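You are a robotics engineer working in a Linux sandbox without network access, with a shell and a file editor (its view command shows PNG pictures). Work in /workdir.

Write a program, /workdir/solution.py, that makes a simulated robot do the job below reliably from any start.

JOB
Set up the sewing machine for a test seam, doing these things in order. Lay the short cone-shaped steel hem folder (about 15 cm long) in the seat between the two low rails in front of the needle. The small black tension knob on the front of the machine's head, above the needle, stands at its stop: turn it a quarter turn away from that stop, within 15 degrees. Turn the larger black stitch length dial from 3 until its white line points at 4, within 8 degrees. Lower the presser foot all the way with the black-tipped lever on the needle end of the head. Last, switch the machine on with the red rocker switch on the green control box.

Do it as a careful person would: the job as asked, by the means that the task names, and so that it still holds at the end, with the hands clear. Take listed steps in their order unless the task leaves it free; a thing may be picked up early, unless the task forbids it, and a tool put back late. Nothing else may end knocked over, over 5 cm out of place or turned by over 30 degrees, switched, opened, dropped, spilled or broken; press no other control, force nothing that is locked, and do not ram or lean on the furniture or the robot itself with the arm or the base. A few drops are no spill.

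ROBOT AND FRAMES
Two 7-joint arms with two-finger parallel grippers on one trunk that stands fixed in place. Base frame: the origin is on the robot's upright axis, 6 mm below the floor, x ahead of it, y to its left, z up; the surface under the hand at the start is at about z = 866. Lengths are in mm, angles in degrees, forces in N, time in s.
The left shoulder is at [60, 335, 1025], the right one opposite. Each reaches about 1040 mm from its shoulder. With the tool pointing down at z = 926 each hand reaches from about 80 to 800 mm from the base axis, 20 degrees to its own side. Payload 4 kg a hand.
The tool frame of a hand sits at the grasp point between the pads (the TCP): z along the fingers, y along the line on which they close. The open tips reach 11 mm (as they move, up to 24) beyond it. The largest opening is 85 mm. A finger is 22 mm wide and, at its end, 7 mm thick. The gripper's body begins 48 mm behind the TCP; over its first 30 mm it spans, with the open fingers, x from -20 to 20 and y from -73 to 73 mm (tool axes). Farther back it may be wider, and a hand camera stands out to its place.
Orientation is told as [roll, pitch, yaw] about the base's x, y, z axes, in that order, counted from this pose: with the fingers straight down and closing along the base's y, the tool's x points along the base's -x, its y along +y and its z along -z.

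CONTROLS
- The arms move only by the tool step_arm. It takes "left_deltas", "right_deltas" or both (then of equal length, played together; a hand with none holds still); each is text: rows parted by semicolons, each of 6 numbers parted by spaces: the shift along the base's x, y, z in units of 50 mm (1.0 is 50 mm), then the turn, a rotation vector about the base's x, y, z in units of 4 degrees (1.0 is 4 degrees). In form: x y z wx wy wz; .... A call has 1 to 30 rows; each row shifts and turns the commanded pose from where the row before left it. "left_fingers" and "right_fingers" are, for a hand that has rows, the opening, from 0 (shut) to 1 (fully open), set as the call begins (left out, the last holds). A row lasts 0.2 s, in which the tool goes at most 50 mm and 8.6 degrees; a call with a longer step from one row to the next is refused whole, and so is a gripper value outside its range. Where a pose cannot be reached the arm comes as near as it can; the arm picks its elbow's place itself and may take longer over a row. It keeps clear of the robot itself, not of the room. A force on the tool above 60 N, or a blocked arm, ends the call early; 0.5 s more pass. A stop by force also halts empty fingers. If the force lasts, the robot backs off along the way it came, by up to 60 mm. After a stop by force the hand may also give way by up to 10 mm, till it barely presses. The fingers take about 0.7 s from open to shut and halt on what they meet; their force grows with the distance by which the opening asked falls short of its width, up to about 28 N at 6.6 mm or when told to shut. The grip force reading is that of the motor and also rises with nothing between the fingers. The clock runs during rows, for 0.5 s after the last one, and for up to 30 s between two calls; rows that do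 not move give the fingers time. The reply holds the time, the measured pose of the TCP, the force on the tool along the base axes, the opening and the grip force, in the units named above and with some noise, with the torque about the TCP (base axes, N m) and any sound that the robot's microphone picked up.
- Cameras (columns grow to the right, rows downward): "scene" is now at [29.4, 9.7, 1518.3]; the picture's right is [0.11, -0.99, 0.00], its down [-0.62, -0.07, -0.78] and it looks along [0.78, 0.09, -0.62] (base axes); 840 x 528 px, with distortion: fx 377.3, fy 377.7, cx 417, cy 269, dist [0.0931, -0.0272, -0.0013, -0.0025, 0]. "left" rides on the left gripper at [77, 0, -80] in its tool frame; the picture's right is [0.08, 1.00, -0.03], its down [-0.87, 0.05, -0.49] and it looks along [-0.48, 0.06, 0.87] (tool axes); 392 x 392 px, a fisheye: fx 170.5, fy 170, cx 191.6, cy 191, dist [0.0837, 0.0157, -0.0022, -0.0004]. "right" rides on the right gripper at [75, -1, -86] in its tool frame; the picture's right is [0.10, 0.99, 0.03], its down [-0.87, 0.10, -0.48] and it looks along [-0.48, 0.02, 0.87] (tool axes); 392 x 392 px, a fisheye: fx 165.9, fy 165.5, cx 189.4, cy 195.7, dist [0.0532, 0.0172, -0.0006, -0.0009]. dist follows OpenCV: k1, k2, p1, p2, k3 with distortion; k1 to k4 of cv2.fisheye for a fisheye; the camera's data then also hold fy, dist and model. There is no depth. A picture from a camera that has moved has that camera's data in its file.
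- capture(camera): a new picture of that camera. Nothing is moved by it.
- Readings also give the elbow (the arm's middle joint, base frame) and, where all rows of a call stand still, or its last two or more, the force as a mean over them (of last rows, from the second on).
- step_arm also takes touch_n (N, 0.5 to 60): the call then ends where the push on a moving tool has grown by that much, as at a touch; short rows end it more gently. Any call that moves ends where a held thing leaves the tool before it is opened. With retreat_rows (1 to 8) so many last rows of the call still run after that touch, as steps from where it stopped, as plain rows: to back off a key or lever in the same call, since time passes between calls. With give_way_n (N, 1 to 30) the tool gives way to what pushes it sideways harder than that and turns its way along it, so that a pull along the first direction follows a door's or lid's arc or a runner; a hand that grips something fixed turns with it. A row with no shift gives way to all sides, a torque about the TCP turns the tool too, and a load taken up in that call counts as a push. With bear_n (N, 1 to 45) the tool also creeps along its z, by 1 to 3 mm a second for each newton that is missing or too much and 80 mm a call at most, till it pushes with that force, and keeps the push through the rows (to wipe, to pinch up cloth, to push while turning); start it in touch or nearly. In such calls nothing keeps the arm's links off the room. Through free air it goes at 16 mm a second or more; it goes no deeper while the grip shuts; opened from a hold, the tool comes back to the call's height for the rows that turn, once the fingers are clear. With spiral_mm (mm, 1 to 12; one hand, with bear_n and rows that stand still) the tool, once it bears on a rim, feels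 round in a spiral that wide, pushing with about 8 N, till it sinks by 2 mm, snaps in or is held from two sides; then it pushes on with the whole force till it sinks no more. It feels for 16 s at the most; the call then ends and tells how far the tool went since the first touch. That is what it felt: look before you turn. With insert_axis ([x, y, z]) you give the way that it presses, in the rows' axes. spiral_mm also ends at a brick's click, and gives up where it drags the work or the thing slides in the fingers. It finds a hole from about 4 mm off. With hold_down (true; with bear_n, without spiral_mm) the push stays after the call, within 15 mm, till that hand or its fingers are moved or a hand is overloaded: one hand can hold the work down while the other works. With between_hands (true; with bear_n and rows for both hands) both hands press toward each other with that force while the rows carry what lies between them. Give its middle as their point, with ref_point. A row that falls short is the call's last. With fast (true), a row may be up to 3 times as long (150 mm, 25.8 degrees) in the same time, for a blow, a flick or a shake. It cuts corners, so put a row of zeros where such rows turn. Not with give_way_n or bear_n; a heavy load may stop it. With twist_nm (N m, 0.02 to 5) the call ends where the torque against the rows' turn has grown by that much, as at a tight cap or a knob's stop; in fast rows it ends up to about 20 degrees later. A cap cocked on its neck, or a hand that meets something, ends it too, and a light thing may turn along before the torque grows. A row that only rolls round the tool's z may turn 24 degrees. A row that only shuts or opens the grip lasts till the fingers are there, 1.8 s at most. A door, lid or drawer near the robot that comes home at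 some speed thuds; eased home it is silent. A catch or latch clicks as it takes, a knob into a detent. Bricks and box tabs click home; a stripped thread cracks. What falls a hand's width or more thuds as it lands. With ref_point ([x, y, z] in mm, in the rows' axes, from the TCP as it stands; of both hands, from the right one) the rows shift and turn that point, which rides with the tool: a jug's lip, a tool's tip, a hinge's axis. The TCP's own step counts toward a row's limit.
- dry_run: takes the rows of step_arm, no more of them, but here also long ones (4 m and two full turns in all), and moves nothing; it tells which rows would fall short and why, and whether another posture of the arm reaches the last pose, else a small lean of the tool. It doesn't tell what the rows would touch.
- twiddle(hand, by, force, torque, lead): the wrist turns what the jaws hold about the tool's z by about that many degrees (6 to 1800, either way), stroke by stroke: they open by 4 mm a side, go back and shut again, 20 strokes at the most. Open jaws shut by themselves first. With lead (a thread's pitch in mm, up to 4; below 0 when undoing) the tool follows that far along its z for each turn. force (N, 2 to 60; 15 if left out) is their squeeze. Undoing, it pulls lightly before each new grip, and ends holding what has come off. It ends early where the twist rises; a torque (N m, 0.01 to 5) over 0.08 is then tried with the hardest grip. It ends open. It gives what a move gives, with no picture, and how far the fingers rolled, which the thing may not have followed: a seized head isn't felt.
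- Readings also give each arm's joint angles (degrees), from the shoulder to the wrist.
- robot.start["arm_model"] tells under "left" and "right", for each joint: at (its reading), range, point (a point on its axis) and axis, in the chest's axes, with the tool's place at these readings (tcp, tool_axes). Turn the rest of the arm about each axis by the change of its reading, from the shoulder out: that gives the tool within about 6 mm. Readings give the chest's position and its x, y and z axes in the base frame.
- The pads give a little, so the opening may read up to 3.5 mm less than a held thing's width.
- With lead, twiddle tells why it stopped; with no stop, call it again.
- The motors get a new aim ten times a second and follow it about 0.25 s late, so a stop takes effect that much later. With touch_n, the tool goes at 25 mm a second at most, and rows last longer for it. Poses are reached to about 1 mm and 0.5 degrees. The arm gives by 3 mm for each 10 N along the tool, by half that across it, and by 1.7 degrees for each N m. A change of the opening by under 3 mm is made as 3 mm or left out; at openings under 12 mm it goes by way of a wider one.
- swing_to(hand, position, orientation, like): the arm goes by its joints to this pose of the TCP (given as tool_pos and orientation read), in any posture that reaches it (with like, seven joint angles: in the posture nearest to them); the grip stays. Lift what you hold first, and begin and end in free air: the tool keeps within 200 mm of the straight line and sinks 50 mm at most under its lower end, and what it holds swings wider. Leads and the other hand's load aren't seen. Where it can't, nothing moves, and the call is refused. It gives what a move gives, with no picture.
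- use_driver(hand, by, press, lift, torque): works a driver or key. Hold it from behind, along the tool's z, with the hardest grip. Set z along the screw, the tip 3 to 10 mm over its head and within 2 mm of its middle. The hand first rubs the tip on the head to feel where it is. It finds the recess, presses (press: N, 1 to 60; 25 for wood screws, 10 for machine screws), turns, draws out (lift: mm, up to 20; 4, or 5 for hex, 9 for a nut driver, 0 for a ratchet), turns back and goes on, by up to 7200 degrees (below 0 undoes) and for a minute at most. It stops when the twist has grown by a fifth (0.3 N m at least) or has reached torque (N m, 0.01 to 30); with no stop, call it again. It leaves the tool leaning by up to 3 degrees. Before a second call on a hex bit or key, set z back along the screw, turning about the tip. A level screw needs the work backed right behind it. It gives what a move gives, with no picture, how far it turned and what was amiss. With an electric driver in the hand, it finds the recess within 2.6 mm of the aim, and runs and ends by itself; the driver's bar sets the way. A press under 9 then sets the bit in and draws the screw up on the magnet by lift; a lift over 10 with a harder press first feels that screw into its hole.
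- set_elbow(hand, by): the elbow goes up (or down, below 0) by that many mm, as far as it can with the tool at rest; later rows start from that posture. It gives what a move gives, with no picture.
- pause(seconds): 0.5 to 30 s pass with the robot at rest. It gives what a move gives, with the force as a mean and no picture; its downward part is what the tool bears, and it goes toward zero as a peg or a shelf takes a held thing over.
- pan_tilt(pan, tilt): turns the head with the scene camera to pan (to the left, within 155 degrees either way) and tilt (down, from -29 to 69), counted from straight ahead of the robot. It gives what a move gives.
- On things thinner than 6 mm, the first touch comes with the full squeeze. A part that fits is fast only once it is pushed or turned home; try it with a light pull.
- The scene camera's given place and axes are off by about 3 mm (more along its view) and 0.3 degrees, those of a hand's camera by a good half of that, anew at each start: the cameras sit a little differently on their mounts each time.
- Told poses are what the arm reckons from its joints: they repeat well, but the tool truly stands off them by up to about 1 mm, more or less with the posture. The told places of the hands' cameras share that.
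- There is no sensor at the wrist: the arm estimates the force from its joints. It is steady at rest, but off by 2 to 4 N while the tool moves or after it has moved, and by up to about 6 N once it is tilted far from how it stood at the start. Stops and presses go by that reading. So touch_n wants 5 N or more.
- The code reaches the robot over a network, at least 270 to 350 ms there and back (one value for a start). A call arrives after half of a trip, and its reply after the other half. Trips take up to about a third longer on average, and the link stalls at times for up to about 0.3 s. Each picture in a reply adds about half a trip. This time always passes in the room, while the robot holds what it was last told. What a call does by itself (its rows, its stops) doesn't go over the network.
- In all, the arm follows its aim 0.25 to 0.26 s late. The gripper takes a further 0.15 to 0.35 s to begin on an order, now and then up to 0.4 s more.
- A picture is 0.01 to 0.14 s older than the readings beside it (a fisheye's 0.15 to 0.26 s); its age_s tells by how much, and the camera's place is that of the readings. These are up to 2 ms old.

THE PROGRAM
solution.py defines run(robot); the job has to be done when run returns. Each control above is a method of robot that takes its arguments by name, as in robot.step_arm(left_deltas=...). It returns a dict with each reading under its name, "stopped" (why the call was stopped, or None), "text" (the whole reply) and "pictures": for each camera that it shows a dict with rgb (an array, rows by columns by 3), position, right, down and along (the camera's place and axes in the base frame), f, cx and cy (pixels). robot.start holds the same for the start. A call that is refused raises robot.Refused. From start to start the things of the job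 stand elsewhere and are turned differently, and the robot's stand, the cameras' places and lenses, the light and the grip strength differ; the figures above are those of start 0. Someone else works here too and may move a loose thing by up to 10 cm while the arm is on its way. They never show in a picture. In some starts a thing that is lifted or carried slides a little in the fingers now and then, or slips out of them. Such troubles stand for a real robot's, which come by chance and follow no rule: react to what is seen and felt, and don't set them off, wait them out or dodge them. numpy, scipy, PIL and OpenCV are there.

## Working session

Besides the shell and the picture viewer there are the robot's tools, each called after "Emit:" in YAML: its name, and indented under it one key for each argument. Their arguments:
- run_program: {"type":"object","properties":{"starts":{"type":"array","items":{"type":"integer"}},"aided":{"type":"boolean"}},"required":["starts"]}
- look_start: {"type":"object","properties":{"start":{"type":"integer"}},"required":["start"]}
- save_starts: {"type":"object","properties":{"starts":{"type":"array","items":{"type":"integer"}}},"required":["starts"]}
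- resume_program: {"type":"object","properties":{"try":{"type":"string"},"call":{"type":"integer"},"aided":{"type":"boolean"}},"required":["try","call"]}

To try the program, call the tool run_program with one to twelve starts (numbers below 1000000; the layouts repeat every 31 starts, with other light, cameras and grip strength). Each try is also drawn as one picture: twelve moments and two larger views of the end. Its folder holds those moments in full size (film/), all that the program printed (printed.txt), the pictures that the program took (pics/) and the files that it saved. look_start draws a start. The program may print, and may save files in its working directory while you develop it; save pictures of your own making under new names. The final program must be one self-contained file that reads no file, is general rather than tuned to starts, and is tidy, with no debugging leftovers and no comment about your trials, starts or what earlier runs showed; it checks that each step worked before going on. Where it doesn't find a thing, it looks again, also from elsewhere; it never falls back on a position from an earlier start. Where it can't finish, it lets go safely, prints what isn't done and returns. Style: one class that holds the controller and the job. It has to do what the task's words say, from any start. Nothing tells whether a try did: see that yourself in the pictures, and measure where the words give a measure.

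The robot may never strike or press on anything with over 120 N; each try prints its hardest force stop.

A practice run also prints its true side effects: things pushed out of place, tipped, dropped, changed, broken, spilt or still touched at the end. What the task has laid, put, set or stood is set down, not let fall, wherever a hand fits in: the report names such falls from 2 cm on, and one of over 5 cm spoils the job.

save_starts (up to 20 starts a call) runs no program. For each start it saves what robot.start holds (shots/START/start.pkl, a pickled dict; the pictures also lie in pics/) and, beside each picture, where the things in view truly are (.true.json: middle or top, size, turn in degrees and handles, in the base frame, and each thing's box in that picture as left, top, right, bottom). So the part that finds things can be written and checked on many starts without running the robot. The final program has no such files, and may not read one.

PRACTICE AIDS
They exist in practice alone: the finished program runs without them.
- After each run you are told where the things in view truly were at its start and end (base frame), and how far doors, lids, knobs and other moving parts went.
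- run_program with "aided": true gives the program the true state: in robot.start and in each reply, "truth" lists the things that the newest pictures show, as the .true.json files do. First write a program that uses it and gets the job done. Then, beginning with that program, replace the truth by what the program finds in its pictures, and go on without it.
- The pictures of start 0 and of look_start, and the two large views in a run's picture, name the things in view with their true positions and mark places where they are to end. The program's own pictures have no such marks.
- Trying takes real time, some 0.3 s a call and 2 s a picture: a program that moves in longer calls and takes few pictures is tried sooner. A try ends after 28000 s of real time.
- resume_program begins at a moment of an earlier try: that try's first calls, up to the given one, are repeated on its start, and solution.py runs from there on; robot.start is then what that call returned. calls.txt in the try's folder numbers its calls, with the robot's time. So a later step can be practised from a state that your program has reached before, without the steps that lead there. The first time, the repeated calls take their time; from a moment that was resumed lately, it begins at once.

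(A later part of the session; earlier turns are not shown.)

```bash
cd /workdir && awk '{printf "%s:%s:%s ", $1,$2,substr($4,1,4)} NF>4{print $0}' runs/020_start379/calls.txt; cp solution.py dev/final_1.py; cat dev/sol.py dev/hook.py > solution.py
```

```text
1:8.0:swin 2:16.1:swin 3:17.6:pan_ 4:18.0:capt 5:25.5:swin 6:25.8:dry_ 7:27.1:step 8:27.4:capt 9:29.7:step 10:30.0:capt 11:32.6:step 12:32.9:capt 13:35.0:step 14:39.6:swin 15:40.9:pan_ 16:41.2:capt 17:50.6:swin 18:50.9:dry_ 19:52.9:step 20:53.2:capt 21:56.0:step 22:57.8:step 23:60.6:step 24:61.6:step 25:63.9:step 26:65.5:step 27:69.3:step 28:70.9:step 29:76.0:step 30:77.9:step 31:79.3:step 32:80.5:step 33:80.8:capt 34:84.0:step 35:89.6:swin 36:89.9:dry_ 37:92.1:step 38:92.4:capt 39:96.2:step 40:96.5:capt 41:97.8:step 42:99.9:step 43:102.1:step 44:107.5:step 45:109.7:step 46:111.5:step 47:113.8:step 48:117.1:swin 49:117.4:dry_ 50:119.6:step 51:119.9:capt 52:122.3:step 53:122.6:capt 54:123.3:capt 55:124.5:step 56:126.5:step 57:128.7:step 58:131.5:step 59:133.5:step 60:135.3:step 61:135.7:capt 62:138.1:step 63:144.2:swin 64:144.6:dry_ 65:147.2:step 66:147.5:capt 67:150.5:step 68:155.3:step 69:158.5:step 70:160.9:step 71:162.9:step 72:163.2:capt 73:165.5:step 74:172.1:swin 75:172.4:dry_ 76:173.8:step 77:174.2:capt 78:176.9:step 79:180.8:swin 80:185.2:swin 81:185.5:dry_ 82:187.3:step 83:187.6:capt 84:189.4:step 85:189.8:capt 86:192.2:step 87:195.4:step 88:196.8:step 89:198.6:step 90:200.4:step 91:200.7:capt 92:202.3:step 93:204.1:step 
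```

Emit:
run_program:
  starts: [379]
  aided: true

```text
start 379: the program ran to its end; ended at 201 s after 92 calls; force stops 0; side effects: none; picture: runs/021_start379/film.png
truly, at the start (base frame, mm): short hem folder middle [538.0, 193.0, 868.0], turned -160.0 degrees; folder seat top [789.0, 243.0, 860.0], turned -96.0 degrees; thread tension knob middle [826.0, 231.0, 972.0], turned to 0.0 degrees (shut 0.0, open 180.0); stitch length dial middle [790.0, -2.0, 982.0], turned to 40.0 degrees (shut 0.0, open 120.0); presser foot lever middle [867.0, 298.0, 1005.0], turned to 60.0 degrees (shut 0.0, open 60.0); power switch middle [748.0, -132.0, 904.0], turned to -12.0 degrees (shut -12.0, open 12.0); flat screwdriver middle [600.0, -49.0, 873.0], turned -131.0 degrees; sew button middle [742.0, -188.0, 905.0], slid to -0.0 (shut 0.0, open 5.0); cut tape length middle [594.0, -350.0, 859.0], its own corners [[638.0, -228.0, 859.0], [577.0, -221.0, 859.0], [550.0, -472.0, 859.0], [611.0, -479.0, 859.0]], 100% lying open; handwheel middle [844.0, -116.0, 1037.0], turned to 0.0 degrees (shut 0.0, open 360.0); reverse lever middle [779.0, 15.0, 924.0], turned to -0.0 degrees (shut 0.0, open 22.0); bobbin winder lever middle [856.0, 27.0, 1096.0], turned to 36.0 degrees (shut 36.0, open -14.0)
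truly, at the end (base frame, mm): short hem folder middle [789.0, 243.0, 869.0], turned 173.0 degrees; folder seat top [789.0, 243.0, 860.0], turned -96.0 degrees; thread tension knob middle [826.0, 231.0, 972.0], turned to 88.7 degrees (shut 0.0, open 180.0); stitch length dial middle [790.0, -2.0, 982.0], turned to 81.7 degrees (shut 0.0, open 120.0); presser foot lever middle [863.0, 299.0, 955.0], turned to -0.0 degrees (shut 0.0, open 60.0); power switch middle [749.0, -132.0, 904.0], turned to 12.0 degrees (shut -12.0, open 12.0); flat screwdriver middle [600.0, -49.0, 873.0], turned -131.0 degrees; sew button middle [742.0, -188.0, 905.0], slid to -0.0 (shut 0.0, open 5.0); handwheel middle [844.0, -116.0, 1037.0], turned to 0.0 degrees (shut 0.0, open 360.0); reverse lever middle [779.0, 15.0, 924.0], turned to -0.0 degrees (shut 0.0, open 22.0); bobbin winder lever middle [856.0, 27.0, 1096.0], turned to 36.0 degrees (shut 36.0, open -14.0); cut tape length middle [594.0, -350.0, 859.0], its own corners [[638.0, -228.0, 859.0], [577.0, -221.0, 859.0], [550.0, -472.0, 859.0], [611.0, -479.0, 859.0]], 100% lying open; control box cable middle [843.0, -114.0, 864.0]; empty bobbin middle [733.0, -353.0, 864.0], turned -71.0 degrees; thread take-up lever middle [838.0, 246.0, 1034.0], turned to 0.0 degrees (shut 0.0, open 56.0)
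truly, parts that move: thread tension knob turns from 0 (shut) to 180 (open) degrees: 0 at the start, 0 to 88.7 on the way, 88.7 at the end; stitch length dial turns from 0 (shut) to 120 (open) degrees: 40 at the start, 40 to 81.7 on the way, 81.7 at the end; presser foot lever turns from 0 (shut) to 60 (open) degrees: 60 at the start, -0 to 60 on the way, -0 at the end; power switch turns from -12 (shut) to 12 (open) degrees: -12 at the start, -12 to 12 on the way, 12 at the end; sew button slides from 0 (shut) to 5 (open) mm: -0 at the start, -0 to -0 on the way, -0 at the end; handwheel turns from 0 (shut) to 360 (open) degrees: 0 at the start, 0 to 0 on the way, 0 at the end; reverse lever turns from 0 (shut) to 22 (open) degrees: -0 at the start, -0 to -0 on the way, -0 at the end; bobbin winder lever turns from 36 (shut) to -14 (open) degrees: 36 at the start, 36 to 36 on the way, 36 at the end
```

```bash
cd /workdir && md5sum dev/sol.py solution.py dev/final_1.py && cat dev/sol.py
```

```text
69c97697d3871e144397fc8d16b59f5d  dev/sol.py
4dd42689cf476f06553825bd92decbaf  solution.py
69c97697d3871e144397fc8d16b59f5d  dev/final_1.py
"""Set up the sewing machine for a test seam.

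Places on the machine are given in its own frame: the origin lies on the table
under the foot of the tension knob, x points away from the operator, y to the
left and z up. The frame's place, heading and scale are fitted to the pictures.
A pose is a pair (position, rotation matrix) in the base frame. The folder's lie
is (x, y, heading) in the machine's frame, the heading being that of its tip.
"""
import collections
import itertools

import cv2
import numpy as np
from scipy.interpolate import interp1d
from scipy.ndimage import gaussian_filter1d, maximum_filter
from scipy.spatial.transform import Rotation, Slerp

X, Y, Z = np.eye(3)

# ------------------------------------------------------------------- geometry


def unit(v):
    v = np.asarray(v, float)
    return v / (np.linalg.norm(v, axis=-1, keepdims=True) + 1e-12)


def wrap(degrees):
    return (degrees + 180) % 360 - 180


def turn(axis, degrees):
    return Rotation.from_rotvec(unit(axis) * degrees, degrees=True).as_matrix()


def row_between(start, end):
    """The shift and the turn that lead from one pose to another."""
    return np.r_[end[0] - start[0], Rotation.from_matrix(end[1] @ start[1].T).as_rotvec(degrees=True)]


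def as_text(rows):
    return "; ".join(" ".join(f"{value:.4f}" for value in row / [50, 50, 50, 4, 4, 4]) for row in rows)


def pointing(pitch, heading=0.0, roll=0.0):
    """Tool axes for fingers that point pitch below level, the camera on top."""
    return turn(Z, heading) @ turn(Y, pitch) @ np.c_[Z, -Y, X] @ turn(Z, roll)


def ball_angles(rotations):
    """The two unbroken runs of z-y-z angles that give a series of rotations."""
    m = np.moveaxis(rotations, 0, -1)
    angles = np.degrees(np.arctan2([m[1, 2], np.hypot(m[0, 2], m[1, 2]), m[2, 1]],
                                   [m[0, 2], m[2, 2], -m[2, 0]])).T
    flipped = wrap(angles * [1, -1, 1] + [180, 0, 180])
    flips = np.r_[0, np.cumsum(np.abs(wrap(np.diff(angles[:, 0]))) > 90)][:, None]
    return [np.unwrap(np.where(flips % 2 == odd, angles, flipped), period=360, axis=0) for odd in (0, 1)]


def to_base(frame, points):
    """Machine points in the base frame; frame is (x, y, z, heading, scale)."""
    return frame[:3] + frame[4] * np.asarray(points, float) @ turn(Z, frame[3]).T


def project(picture, points):
    """Pixels at which a picture shows points of the base frame."""
    x, y, z = np.moveaxis((points - picture["position"]) @ picture["axes"].T, -1, 0)
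    k = picture["dist"]
    if picture["model"] == "fisheye":
        r = np.hypot(x, y) + 1e-9
        t = np.arctan2(r, z)
        gain = t * np.polyval([k[3], k[2], k[1], k[0], 1], t * t) / r
        u, v = x * gain, y * gain
    else:
        z = np.maximum(z, 0.5 * np.hypot(x, y) + 1e-9)
        x, y = x / z, y / z
        r2 = x * x + y * y
        gain = np.polyval([k[4], k[1], k[0], 1], r2)
        u = x * gain + 2 * k[2] * x * y + k[3] * (r2 + 2 * x * x)
        v = y * gain + 2 * k[3] * x * y + k[2] * (r2 + 2 * y * y)
    return np.stack([picture["f"] * u + picture["cx"], picture["fy"] * v + picture["cy"]], -1)


def ray_through(picture, pixel):
    """Direction in the base frame in which a pixel looks."""
    ray = Z.copy()
    for _ in range(30):
        miss = pixel - project(picture, picture["position"] + ray @ picture["axes"])
        ray[:2] += 0.8 * miss / picture["f"]
    return unit(ray @ picture["axes"])


def blur(image, sigma):
    return cv2.GaussianBlur(image, (0, 0), sigma)


def colours_at(picture, pixels):
    return cv2.remap(picture["rgb"], pixels.astype(np.float32), None, cv2.INTER_LINEAR,
                     borderMode=cv2.BORDER_REPLICATE)


def in_sight(picture, points):
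    """Which points lie within the picture and not behind the camera's own gripper."""
    pixels, rays = project(picture, points), unit(points - picture["position"])
    size = np.array(picture["rgb"].shape[1::-1])
    seen = ((pixels > 4) & (pixels < size - 5)).all(-1) & (rays @ picture["axes"][2] > 0.4)
    if picture["model"] == "fisheye":
        seen &= np.linalg.norm(pixels - [picture["cx"], picture["cy"]], axis=-1) < 0.47 * size[0]
    if "tool" in picture:
        position, axes = picture["tool"]
        eye, rays = (picture["position"] - position) @ axes, rays @ axes
        past = eye + rays * ((-FINGER_HALF - eye[0]) / np.minimum(rays[..., :1], -1e-6))
        beyond = past[..., 2] > tip_length(picture["opening"]) + 7
        between = (np.abs(past[..., 1]) < picture["opening"] / 2 - 3) & (past[..., 2] > -20)
        seen &= beyond | between
    return seen


def tip_length(opening):
    """How far the finger tips reach beyond the TCP."""
    return np.interp(opening, [0, 15, 30, 45, 60, 85], [24.3, 24.7, 24.0, 22.3, 19.4, 11.0])


# An outline is an array of edge samples. Each row holds a point, the edge's
# direction, its outward normal, the colour mix that rises outward, and the
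# radius to which the edge is rounded.


def line(start, end, outward, count, tone, rounding=0.0):
    """The outline of a straight edge."""
    start, end = np.array(start, float), np.array(end, float)
    return np.array([np.r_[start + (end - start) * (i + 0.5) / count, unit(end - start),
                           outward, tone, rounding] for i in range(count)])


def rectangle(middle, half_length, half_width, counts, tone, rounding=0.0):
    sides = (half_length, half_width, counts[0]), (half_width, half_length, counts[1])
    return np.vstack([line(middle + sign * out - 0.85 * along, middle + sign * out + 0.85 * along,
                           sign * unit(out), count, tone, rounding)
                      for along, out, count in sides for sign in (1, -1)])


def rim(knob, count, gap, rounding=4.0):
    """Rim of a black knob, but for gap degrees to both sides of its top."""
    normals = [turn(X, angle) @ Z for angle in np.linspace(gap, 360 - gap, count)]
    radius = knob.diameter / 2 - rounding
    return np.array([np.r_[knob.middle + radius * n, np.cross(n, X), n, DARK, rounding] for n in normals])


def rocker_outline(angle):
    axes = turn(Y, angle)
    return rectangle(ROCKER + 3 * axes[:, 2], 18 * axes[:, 0], 9 * Y, (4, 3), RED, 2.0)


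def paddle_outline(angle):
    axes = turn(Y, angle)
    return rectangle(LEVER_PIVOT + axes @ [-68, 0, -29], 11 * axes[:, 0], 9 * Y, (4, 4), DARK, 3.0)


def silhouette(picture, frame, outline):
    """An outline as a camera sees it: base points and their outward normals."""
    heading = turn(Z, frame[3])
    points = to_base(frame, outline[:, :3])
    normals = unit(np.cross(outline[:, 3:6] @ heading.T, points - picture["position"]))
    normals[(normals * (outline[:, 6:9] @ heading.T)).sum(1) < 0] *= -1
    return points + normals * outline[:, 12:] * frame[4], normals


def contrast(picture, frame, outline, margin, shifts=np.zeros((1, 3))):
    """How well (up to 1) an outline shows in a picture, for each of some shifts."""
    points, normals = silhouette(picture, frame, outline)
    points = points + shifts[:, None]
    outer = colours_at(picture, project(picture, points + margin * normals))
    inner = colours_at(picture, project(picture, points - margin * normals))
    rise = ((outer - inner) * outline[:, 9:12]).sum(-1) / ((outer + inner).mean(-1) / 2 + 10)
    return (np.tanh(rise / 0.4) * in_sight(picture, points)).mean(1)


def find_edges(picture, frame, outline, reach):
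    """The outline's samples with an edge within reach pixels, and the pixels of these edges."""
    points, normals = silhouette(picture, frame, outline)
    pixels = project(picture, points)
    across = unit(project(picture, points + normals) - pixels)
    steps = np.arange(-10 * reach - 25, 10 * reach + 26) / 10
    colours = colours_at(picture, pixels[:, None] + across[:, None] * steps[:, None])
    profile = (colours * outline[:, None, 9:12]).sum(2) / (colours.mean((1, 2)) + 10)[:, None]
    slope = 10 * gaussian_filter1d(profile, 7, axis=1, order=1)[:, 25:-25]
    best = slope.argmax(1)
    found = in_sight(picture, points) & (slope.max(1) > 0.08) & (best > 0) & (best < 20 * reach)
    return outline[found], (pixels + across * steps[best + 25, None])[found], across[found]


# ------------------------------------------------------------------ the robot

SIDE = {"left": 1, "right": -1}
FINGERS_DOWN = np.diag([-1.0, 1.0, -1.0])
FULL_OPENING = 85.0
FINGER_HALF = 11.0
ARM_GIVE = 1.2  # mm by which a stretched arm lags for each newton that it presses with
# Balls (x, y, z, radius in the tool's frame) around the gripper, the wrist and the cameras.
HAND_BALLS = np.array([[0, 38, -50, 30], [0, -38, -50, 30], [0, 0, -100, 44], [0, 0, -170, 48],
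                       [0, 0, -240, 50], [0, 0, -310, 55], [77, 0, -85, 24], [58, 0, -170, 32]], float)
# How far a camera may sit from its told place: shifts in mm, then turns in degrees.
MOUNT_PLAY = {"scene": [3, 3, 5, 0.3, 0.3, 0.3], "left": [2, 2, 2.5, 0.2, 0.2, 0.2],
              "right": [2, 2, 2.5, 0.2, 0.2, 0.2]}

# ---------------------------------------------------------------- the machine

DARK, PALE, RED = (1, 0, 0), (0.8, 0, -1), (-1, 1, 0)  # colour mixes for outlines
BENCH_HEIGHT = 860.0  # nominal; the true height comes from the pictures
LABEL = np.array([8.5, -112.8, 183.5])  # the maker's green label on the arm
# A knob: the middle of its rim, its diameter, and how far past the rim the fingers may reach.
Knob = collections.namedtuple("Knob", "middle diameter depth")
KNOB = Knob((-15.4, -0.15, 114.0), 23.2, 10.0)
DIAL = Knob((-19.6, -236.5, 123.7), 41.0, 6.5)
VIEW_GAP = 34.0  # from a knob to the fingers while looking at it
DIAL_FACE = -24.5
DIAL_MARK_4 = 20.0  # degrees clockwise from upright
LEVER_PIVOT = np.array([68.0, 76.0, 118.9])
ROCKER, ROCKER_TILT = np.array([-45.0, -371.3, 43.5]), 12.0
SEAT = np.array([-45.0, 7.6, 0.0])
SEAT_FRONT, BED_FRONT = -114.0, -38.8
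TABLE_MIDDLE = np.array([-230.0, -50.0, 0.0])  # of the free table top before the machine
MACHINE_OUTLINE = np.vstack([
    rectangle(LABEL, 53.4 * Y, 14.5 * Z, (10, 4), DARK),
    rim(KNOB, 14, 75),
    rim(DIAL, 18, 20),
    line([BED_FRONT, 160, 0.8], [BED_FRONT, 65, 0.8], -X, 6, PALE),
    line([BED_FRONT, -50, 0.8], [BED_FRONT, -295, 0.8], -X, 12, PALE),
    line([-35, 166.7, 0.8], [135, 166.7, 0.8], Y, 8, PALE),
    line([-36, -303.3, 0.8], [-10, -303.3, 0.8], -Y, 3, PALE),
    rocker_outline(-ROCKER_TILT)])
# Boxes (low and high corner) around the head, the arm, the pillar and the control box.
MACHINE_BOXES = np.array([[[-20, -18, 80], [95, 90, 235]], [[5, -300, 135], [90, 0, 270]],
                          [[-45, -370, 0], [110, -180, 270]], [[-90, -450, 0], [0, -345, 55]]], float)

# ----------------------------------------------------------------- the folder

FOLDER_GRIP, FOLDER_WIDTH = np.array([-25.0, 5.0, 0.0]), 38.0
CARRY_HEIGHT = 38.0
# Plan outlines, tip toward +x. On wood all of the folder shows, on the grey bed only its cone.
FOLDER_SHAPE = np.array([(-70, 23), (-42, 23), (-42, 14), (-33, 17), (-33, 23), (36, 20), (70, 17), (38, 17),
                         (34, 7), (26, -1), (-31, -16), (-33, -12), (-42, -12), (-42, -24), (-71, -24)])
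CONE_SHAPE = np.array([(-38, 16), (0, 14), (28, 11), (27, 1), (-27, -13), (-41, -11)])
CELL = 2.0  # mm to a pixel of a plan view


def steel_map(picture, cells):
    """A plan view, from 0 to 1, of narrow things that are bluer than their ground."""
    rgb = blur(colours_at(picture, project(picture, cells)), 0.8)
    warmth = (rgb[..., 0] - rgb[..., 2]) / (rgb.sum(-1) + 60)
    disc = cv2.getStructuringElement(cv2.MORPH_ELLIPSE, (27, 27))
    ground = cv2.morphologyEx(blur(warmth, 1), cv2.MORPH_CLOSE, disc)
    span = 0.7 * np.maximum(ground - float(np.percentile(warmth, 2)), 0) + 0.035
    return np.clip((ground - warmth) / span, 0, 1) * in_sight(picture, cells)


def stencil(shape, heading, size=87):
    """A small plan view of an outline turned to a heading."""
    drawn = np.zeros((4 * size, 4 * size), np.float32)
    cv2.fillPoly(drawn, [np.int32(shape @ turn(Z, heading)[:2, :2].T * 4 / CELL + 2 * size)], 1)
    return blur(cv2.resize(drawn, (size, size), interpolation=cv2.INTER_AREA), 0.8)


def likeness(steel, wood, heading):
    """For each cell of a steel map, the correlation with a folder that lies there at a heading."""
    cone, whole = 0.8 * stencil(CONE_SHAPE, heading), stencil(FOLDER_SHAPE, heading)
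    window = np.minimum(12 * blur(whole, 3), 1)
    window /= window.sum()

    def mean(plan, weights=1):
        return cv2.filter2D(plan, -1, window * weights)

    seen, drawn = mean(steel), (window * cone).sum() + mean(wood, whole - cone)
    drawn_spread = (window * cone ** 2).sum() + mean(wood, whole ** 2 - cone ** 2) - drawn ** 2
    shared = mean(steel, cone) + mean(steel * wood, whole - cone) - seen * drawn
    return shared / np.sqrt((mean(steel ** 2) - seen ** 2 + 0.003) * drawn_spread)


class SewingSetup:
    """The controller and the job. A step that fails raises RuntimeError."""

    def __init__(self, robot):
        self.robot = robot
        self.now = robot.start
        self.arms = {hand: self.measure_arm(hand) for hand in SIDE}
        between_hands = self.pose("left")[0] + self.pose("right")[0]
        self.bearing = np.degrees(np.arctan2(between_hands[1], between_hands[0]))
        self.hand = None  # the hand at work; the other one is parked
        self.parked = set()
        self.holds_folder = False
        self.frame = None
        self.mounts = {camera: np.zeros(6) for camera in MOUNT_PLAY}
        self.sightings = []
        self.turned = {KNOB: 0.0, DIAL: 0.0}

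    # ------------------------------------------------------------- the job

    def run(self):
        steps = [("find the machine", self.find_machine),
                 ("lay the hem folder in its seat", self.seat_folder),
                 ("turn the tension knob", self.turn_knob),
                 ("set the stitch length dial to 4", self.set_dial),
                 ("lower the presser foot", self.lower_foot),
                 ("check that the folder still lies in its seat", self.check_folder),
                 ("switch the machine on", self.switch_on)]
        for index, (name, step) in enumerate(steps):
            if not any(self.attempt(name, step) for _ in range(3)):
                print("Not done:", "; ".join(name for name, _ in steps[index:]))
                return
        self.attempt("withdraw the hand", self.withdraw)
        print("The machine is set up.")

    def attempt(self, name, step):
        """Whether a step went through. After a failure the hand lets go and backs off."""
        for action in (step, self.let_go):
            try:
                action()
                return action is step
            except (RuntimeError, self.robot.Refused) as trouble:
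                print(f"Trouble while trying to {name}: {trouble}")
< truncated lines 326-645 >
...        continue
            bearing = np.degrees(np.arctan2(ray[1], ray[0]))
            for scale, heading in itertools.product(np.arange(0.89, 1.125, 0.01),
                                                    bearing + np.arange(-42, 43, 3.5)):
                distance = ((BENCH_HEIGHT + LABEL[2]) * scale - picture["position"][2]) / ray[2]
                frame = np.r_[picture["position"] + distance * ray, heading, scale]
                frame[:3] = to_base(frame, -LABEL)
                shifts = offsets @ turn(Z, heading).T
                scores = contrast(picture, frame, MACHINE_OUTLINE, 5, shifts)
                frame[:3] += shifts[scores.argmax()]
                guesses.append((scores.max(), frame))
        return max(guesses, key=lambda guess: guess[0])

    def look_at_machine(self):
        """A picture from the hand at work, which also refines the machine's frame."""
        picture = self.capture(self.hand)
        self.align(picture, (4, 2))
        return self.mounted(picture, self.mounts[self.hand])

    def align(self, picture, reaches):
        """Add a picture to the fit; whether enough of the machine's edges were found in it."""
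        earlier = self.sightings, self.frame, self.mounts
        for reach in reaches:
            picture = self.mounted(picture, self.mounts[picture["camera"]])
            edges = find_edges(picture, self.frame, MACHINE_OUTLINE, reach)
            expected = in_sight(picture, to_base(self.frame, MACHINE_OUTLINE[:, :3])).sum()
            if len(edges[0]) < max(15, 0.5 * expected):
                self.sightings, self.frame, self.mounts = earlier
                return False
            self.sightings = earlier[0] + [(picture, *edges)]
            self.fit()
        return True

    def fit(self):
        """Fit the machine's frame and the cameras' mounts to all edges seen so far."""
        play = np.concatenate(list(MOUNT_PLAY.values()))

        def misses(state):
            frame, mounts = state[:5], dict(zip(MOUNT_PLAY, state[5:].reshape(-1, 6)))
            parts = [state[5:] / play, [(frame[2] - BENCH_HEIGHT * frame[4]) / 25]]
            for picture, outline, pixels, across in self.sightings:
                picture = self.mounted(picture, mounts[picture["camera"]])
                drawn = project(picture, silhouette(picture, frame, outline)[0])
                parts.append(((drawn - pixels) * across).sum(1))
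            return np.concatenate(parts)

        state = np.concatenate([self.frame, *self.mounts.values()])
        for softness in (3.0, 1.5, 0.8, 0.8):
            miss = misses(state)
            slopes = np.array([misses(state + d) - miss for d in 1e-4 * np.eye(len(state))]).T / 1e-4
            weights = 1 / np.sqrt(1 + (miss / softness) ** 2)
            weights[:len(play) + 1] = 1
            state = state - np.linalg.lstsq(slopes * weights[:, None], miss * weights, rcond=None)[0]
        self.frame, self.mounts = state[:5], dict(zip(MOUNT_PLAY, state[5:].reshape(-1, 6)))

    def spot_folder(self, picture, expected, reach=150):
        """How the folder lies, if a picture shows it within reach of an expected lie; else None."""
        steps = np.arange(-reach - 80, reach + 81, CELL)
        x, y = np.meshgrid(expected[0] + steps, expected[1] + steps)
        steel = steel_map(picture, to_base(self.frame, np.dstack([x, y, np.full_like(x, 5)])))
        aside = np.abs(y - SEAT[1])
        wood = np.float32(x < np.where(aside < 41, SEAT_FRONT, BED_FRONT))
        allowance = 0.11 * ((x > SEAT_FRONT) & (aside < 70))  # steel shows faintly on steel
        within = (np.hypot(x - expected[0], y - expected[1]) < reach) & (x < -20)

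        def find(heading):
            scores = (likeness(steel, wood, heading) + allowance) * within
            return scores.max(), x.flat[scores.argmax()], y.flat[scores.argmax()], wrap(heading)

        rough = max(map(find, range(0, 360, 6)))[3]
        score, *lie = max(map(find, rough + np.arange(-5, 6)))
        needed = 0.77 if self.apart(np.array(lie), expected) < 20 else 0.84
        return np.array(lie) if score > needed else None

    def best_angle(self, picture, outline_at, angles):
        """The angle at which a hinged part's outline fits the picture best."""
        shifts = np.array(list(itertools.product((-0.7, 0, 0.7), repeat=3)))
        scores = [contrast(picture, self.frame, outline_at(angle), 0.6, shifts).max() for angle in angles]
        return np.average(angles, weights=np.exp(100 * np.array(scores)))

    def dial_angle(self, picture):
        """Where the dial's white line points, in degrees clockwise from upright."""
        right, up = np.meshgrid(*[np.arange(-17, 17.1, 0.25)] * 2)
        face = np.stack([np.full_like(up, DIAL_FACE), DIAL.middle[1] - right, DIAL.middle[2] + up], -1)
        grey = colours_at(picture, project(picture, to_base(self.frame, face))).mean(-1)
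        ridge = cv2.morphologyEx(grey, cv2.MORPH_TOPHAT, np.ones((25, 25))) * (np.hypot(right, up) < 16.5)
        patches = cv2.connectedComponents((ridge > ridge.max() / 2).astype(np.uint8))[1]
        spots = np.c_[right.ravel(), up.ravel()][patches.ravel() == patches.flat[ridge.argmax()]]
        outward = unit(spots.mean(0))
        along = np.linalg.svd(spots - spots.mean(0), full_matrices=False)[2][0]
        if ridge.max() < 20 or abs(along @ outward) < 0.96:
            raise RuntimeError("the dial's white line is not to be seen")
        return np.degrees(np.arctan2(*(outward + along * np.sign(along @ outward))))

    # -------------------------------------------------------------- moving

    def pose(self, hand=None):
        hand = hand or self.hand
        turned = Rotation.from_euler("xyz", self.now[hand + "_orientation"], degrees=True)
        return np.array(self.now[hand + "_tool_pos"], float), turned.as_matrix() @ FINGERS_DOWN

    def opening(self):
        return self.now[self.hand + "_grip_width"]

    def play(self, rows, opening=None, **options):
        """Run rows of shifts (mm) and turns (degrees) with the hand at work, till one is stopped."""
        if opening is not None:
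            options[self.hand + "_fingers"] = float(np.clip(opening / FULL_OPENING, 0, 1))
        for first in range(0, len(rows), 30):
            options[self.hand + "_deltas"] = as_text(rows[first:first + 30])
            self.now = self.robot.step_arm(**options)
            if self.now["stopped"]:
                break
        return self.now

    def reaches(self, route):
        rows = as_text(map(row_between, [self.pose()] + route, route))
        return "fall short" not in self.robot.dry_run(**{self.hand + "_deltas": rows})["text"]

    def grip(self, opening):
        self.play(np.zeros((4, 6)), opening)
        return self.opening()

    def shift(self, by, step=10.0, **options):
        count = max(1, int(np.ceil(np.linalg.norm(by) / step)))
        return self.play([np.r_[by / count, 0, 0, 0]] * count, **options)

    def move(self, poses, step=35.0, exact=True, **options):
        """Go straight from pose to pose; if exact, it is a failure not to arrive."""
        rows = []
        for row in map(row_between, [self.pose()] + poses, poses):
            count = int(max(np.linalg.norm(row[:3]) / step, np.linalg.norm(row[3:]) / 7)) + 1
            rows += [row / count] * count
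        self.play(rows, **options)
        if exact and not self.is_at(poses[-1], self.hand):
            raise RuntimeError(f"the {self.hand} hand fell short ({self.now['stopped']})")

    def is_at(self, pose, hand):
        miss = row_between(self.pose(hand), pose)
        return np.linalg.norm(miss[:3]) < 6 and np.linalg.norm(miss[3:]) < 4

    def swing(self, hand, pose, joints):
        """Whether the arm went by its joints to that pose."""
        orientation = Rotation.from_matrix(pose[1] @ FINGERS_DOWN).as_euler("xyz", degrees=True)
        try:
            self.now = self.robot.swing_to(hand=hand, position=pose[0].tolist(),
                                           orientation=orientation.tolist(), like=joints.tolist())
        except self.robot.Refused:
            return False
        self.parked.discard(hand)
        return self.is_at(pose, hand)

    def park(self, hand):
        """Put a hand high at its own side, out of the head's view and the other arm's way."""
        for spread in (48, 38):
            bearing = SIDE[hand] * (max(SIDE[hand] * self.bearing, 14) + spread)
            pose = turn(Z, bearing) @ [560, 0, 1220], pointing(80, bearing - 25 * SIDE[hand])
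            if any(self.swing(hand, pose, joints) for _, _, joints in self.postures([pose] * 2, [hand])):
                self.parked.add(hand)
                self.hand = None if hand == self.hand else self.hand
                return
        raise RuntimeError(f"the {hand} arm cannot move aside")

    def withdraw(self):
        """Take the hand at work up and away from the machine."""
        if self.hand is not None:
            self.move([self.aloft(self.pose())], exact=False)

    def engage(self, options):
        """Of some (drawback, choice, route), take the easiest and bring a hand aloft for it."""
        plans = [(drawback + cost, choice, route, hand, joints) for drawback, choice, route in options
                 for cost, hand, joints in self.postures([self.aloft(route[0])] + route)]
        self.withdraw()
        for _, choice, route, hand, joints in sorted(plans, key=lambda plan: plan[0])[:30]:
            if self.hand is not None and (hand != self.hand or not self.swings_clear(hand, joints)):
                self.park(self.hand)
            if self.swings_clear(hand, joints) and self.swing(hand, self.aloft(route[0]), joints):
                self.hand = hand
                if self.reaches(route):
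                    return choice
        raise RuntimeError("neither arm reaches there")

    # ------------------------------------------------------------ planning

    def to_machine(self, points):
        return (points - self.frame[:3]) @ turn(Z, self.frame[3]) / self.frame[4]

    def standoff(self):
        """The machine's x of a line across the table that the arms reach with ease."""
        return np.clip(self.to_machine(np.zeros(3))[0] + 600, -340, -200)

    def aloft(self, pose):
        """The pose, high and clear of everything, by which a hand comes to a pose and leaves it."""
        (position, axes), slant = pose, pointing(55, self.frame[3])[:, 2]
        if axes[2, 2] < -0.75:
            axes = turn(np.cross(axes[:, 2], slant), np.degrees(np.arccos(min(axes[:, 2] @ slant, 1)))) @ axes
        gripper = to_base(self.frame, [self.standoff() - 70, self.to_machine(position)[1], 335])
        return gripper + 120 * axes[:, 2], axes

    def clearance(self, pose):
        """Least distance between the hand's body and the machine."""
        middles = self.to_machine(pose[0] + HAND_BALLS[:, :3] @ pose[1].T)[:, None]
        gaps = middles - np.clip(middles, MACHINE_BOXES[:, 0], MACHINE_BOXES[:, 1])
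        return (np.linalg.norm(gaps, axis=2) * self.frame[4] - HAND_BALLS[:, 3:]).min()

    def measure_arm(self, hand):
        """The arm as a ball shoulder, an elbow and a ball wrist, upright at zero readings."""
        model = self.robot.start["arm_model"][hand]
        chain = np.array([*model["point"][1::2], model["tcp"]])
        turned, signs = np.eye(3), []
        for axis, angle in zip(model["axis"], model["at"]):
            signs.append(np.sign(np.sum(turned.T @ axis)))
            turned = turn(axis, angle) @ turned
        return {"shoulder": chain[0] + self.robot.start["chest position"],
                "lengths": np.linalg.norm(np.diff(chain, axis=0), axis=1), "signs": np.array(signs),
                "tool": turned.T @ np.array(model["tool_axes"]).T, "range": np.array(model["range"])}

    def tracks(self, hand, positions, axes, swivel):
        """The runs of joint angles through some poses, the elbow swivel degrees outward from on top."""
        arm = self.arms[hand]
        upper, fore, tool = arm["lengths"]
        wrist = positions - tool * axes[:, :, 2] - arm["shoulder"]
        span, ahead = np.linalg.norm(wrist, axis=1, keepdims=True), unit(wrist)
        if span.min() < upper - fore or span.max() > upper + fore - 4:
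            return []
        along = (upper ** 2 - fore ** 2 + span ** 2) / (2 * span)
        outward = Rotation.from_rotvec(-SIDE[hand] * swivel * ahead, degrees=True)
        aside = outward.apply(unit(Z - ahead * ahead[:, 2:]))
        elbow = along * ahead + np.sqrt(upper ** 2 - along ** 2) * aside
        links = unit(elbow), unit(wrist - elbow)
        hinge, bend = unit(np.cross(*links)), np.degrees(np.arccos((links[0] * links[1]).sum(1)))
        upper_axes, fore_axes = (np.stack([np.cross(hinge, link), hinge, link], -1) for link in links)
        return [np.c_[first, bend, last] * arm["signs"] for first in ball_angles(upper_axes)
                for last in ball_angles(fore_axes.transpose(0, 2, 1) @ axes @ arm["tool"].T)]

    def postures(self, route, hands=SIDE):
        """(cost, hand, first joint angles) for the ways to follow a route, the best first."""
        (positions, axes), marks = zip(*route), np.arange(len(route))
        between = np.linspace(0, marks[-1], 4 * marks[-1] + 1)
        positions = interp1d(marks, positions, axis=0)(between)
        axes = Slerp(marks, Rotation.from_matrix(axes))(between).as_matrix()
        found = []
        for hand, swivel in itertools.product(hands, (0, 20, 40)):
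            low, high = self.arms[hand]["range"].T
            crossing = max(0, -SIDE[hand] * (positions[-1, 1] - 300 * axes[-1, 1, 2]))
            for track in self.tracks(hand, positions, axes, swivel):
                room = np.minimum(track - low, high - track).min(0)
                if room.min() > 4:
                    strains = np.r_[20 / room, np.abs(np.diff(track, axis=0)).max() / 45,
                                    swivel / 50, crossing / 130, 0.8 * (hand != self.hand)]
                    found.append((strains @ strains, hand, track[0]))
        return sorted(found, key=lambda option: option[0])

    def swings_clear(self, hand, joints):
        """Whether the arm stays well above the table and off the machine on its way there."""
        arm = self.arms[hand]
        for angles in np.linspace(self.now[hand + "_joint angles"], joints, 15) * arm["signs"]:
            upper = Rotation.from_euler("ZYZ", angles[:3], degrees=True).as_matrix()
            fore = upper @ turn(Y, angles[3])
            tool = fore @ Rotation.from_euler("ZYZ", angles[4:], degrees=True).as_matrix()
            links = np.array([upper[:, 2], fore[:, 2], tool[:, 2]]) * arm["lengths"][:, None]
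            chain = arm["shoulder"] + np.cumsum(links, axis=0)
            if chain[:, 2].min() < self.frame[2] + 190 or self.clearance((chain[2], tool @ arm["tool"])) < 60:
                return False
        return True


def run(robot):
    SewingSetup(robot).run()
```

```bash
cd /workdir && ls runs | tail -30; tail -12 runs/020_start379/calls.txt; cat runs/020_start379/printed.txt; tail -30 runs/021_start379/log.txt
```

```text
013_start84
013_start87
013_start90
014_start44
015_start109
015_start111
015_start112
015_start113
015_start114
015_start116
015_start120
015_start122
016_start119
016_start99
017_start119
018_start119
019_start43
019_start44
019_start94
020_start310
020_start346
020_start379
020_start412
020_start445
020_start484
020_start520
020_start557
020_start583
020_start617
021_start379
82 187.3 s step_arm
83 187.6 s capture
84 189.4 s step_arm
85 189.8 s capture
86 192.2 s step_arm
87 195.4 s step_arm
88 196.8 s step_arm
89 198.6 s step_arm
90 200.4 s step_arm
91 200.7 s capture
92 202.3 s step_arm
93 204.1 s step_arm
The machine is set up.
ALIGN 13 left True 48 0.2s [832.4 229.4 858.6  -6.2] 0.993 err [-0.9 -0.8 -0.4] [-0.7 -0.2 -0.4] [-0.6  0.1 -0.2]
  t149 l lower_foot/move [ -1.5  76.8 205.7] F4 w 0.0 q [-34, 52, -67, 83, -78, -32, 115] ez431  
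  t154 l lower_foot/move [-15.8  77.5 122.8] F3 w 0.0 q [-35, 60, -66, 92, -54, -35, 95] ez384  
  t157 l lower_foot/press_home [-16.3  77.  114.5] F13 w 0.0 q [-35, 61, -66, 93, -50, -36, 92] ez375  
  t159 l lower_foot/press_home/shift [-16.5  77.5 139. ] F4 w 0.0 q [-35, 57, -66, 92, -57, -34, 96] ez399  
  t161 l lower_foot/move [-106.4   77.2  116.7] F4 w 0.0 q [-44, 57, -72, 110, -45, -42, 83] ez402  
ALIGN 14 left True 49 0.2s [832.4 229.3 858.6  -6.2] 0.993 err [-0.9 -0.8 -0.4] [-0.8 -0.2 -0.4] [-0.6  0.1 -0.2]
ANGLE paddle_outline 1.138979787689629
  t164 l check_folder/table_views/engage/engage/withdraw/move [-173.3   76.8  273.9] F4 w 0.0 q [-60, 32, -83, 108, -85, -28, 107] ez525  
  t170 l check_folder/table_views/engage/engage/swing [-209.4   -0.1  236.3] F2 w 0.0 q [7, 13, -2, 94, 2, 38, -3] ez577  
PLAN check_folder/table_views (([ 694.3, 244.4, 1047.2]), ([[ 0.9, -0.1, 0.5], [-0.1, -1. , -0.1], [ 0.5, 0. , -0.9]]))
  t172 l check_folder/table_views/move [-139.5   -0.5  190.5] F1 w 85.1 q [8, 26, -1, 80, 3, 45, -4] ez543  
SPOT 15 left 0.99 [-43.    9.6   1. ] true [-45.    8.9  -0.8] 0 0.9s
  t175 l switch_on/engage/engage/withdraw/move [-210.2    0.1  235.7] F1 w 85.1 q [7, 12, -2, 94, 2, 38, -4] ez578  
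  t179 l switch_on/engage/engage/park/swing [-612.4  208.4  364.6] F0 w 85.1 q [-39, -14, 3, 87, 0, 97, 3] ez576  
  t183 r switch_on/engage/engage/swing [-209.3 -370.8  235.9] F2 w 85.1 q [34, 16, 0, 89, 28, 50, -54] ez570  
PLAN switch_on 60
  t186 r switch_on/move [ -87.8 -371.9  155.2] F1 w 0.0 q [23, 34, -1, 73, 21, 48, -41] ez514  
ALIGN 16 right True 49 0.2s [832.4 229.4 858.6  -6.2] 0.992 err [-0.9 -0.8 -0.4] [-0.6 -0.2 -0.4] [-0.4  0.2 -0.2]
  t188 r switch_on/move [-102.8 -370.5  120.8] F2 w 0.0 q [25, 35, 0, 79, 22, 43, -44] ez512  
ALIGN 17 right True 46 0.2s [832.4 229.4 858.6  -6.2] 0.993 err [-0.9 -0.8 -0.4] [-0.6 -0.2 -0.4] [-0.3  0.2 -0.2]
  t190 r switch_on/move [ -35.1 -371.9   82.4] F2 w 0.0 q [21, 44, 0, 68, 20, 43, -40] ez468  
  t194 r switch_on/press_home [ -34.3 -371.2   73.7] F9 w 0.0 q [22, 44, 0, 69, 21, 40, -41] ez466  EXTRA {'heard': 'click'}
  t195 r switch_on/press_home/shift [ -35.4 -372.1   98.5] F3 w 0.0 q [21, 43, -1, 67, 20, 44, -38] ez473  
  t197 r switch_on/move [-102.8 -371.5  119.4] F3 w 0.0 q [25, 34, 1, 80, 22, 42, -43] ez513  
ANGLE rocker_outline 7.22353871414385
  t199 r switch_on/move [ -87.7 -370.7  155.2] F3 w 0.0 q [24, 34, 0, 72, 20, 48, -40] ez512  
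  t201 r withdraw/move [-210.  -370.7  236.8] F2 w 0.0 q [36, 16, 3, 89, 27, 50, -53] ez570  
The machine is set up.
END t 200.7 knob 89.59838281951168
```

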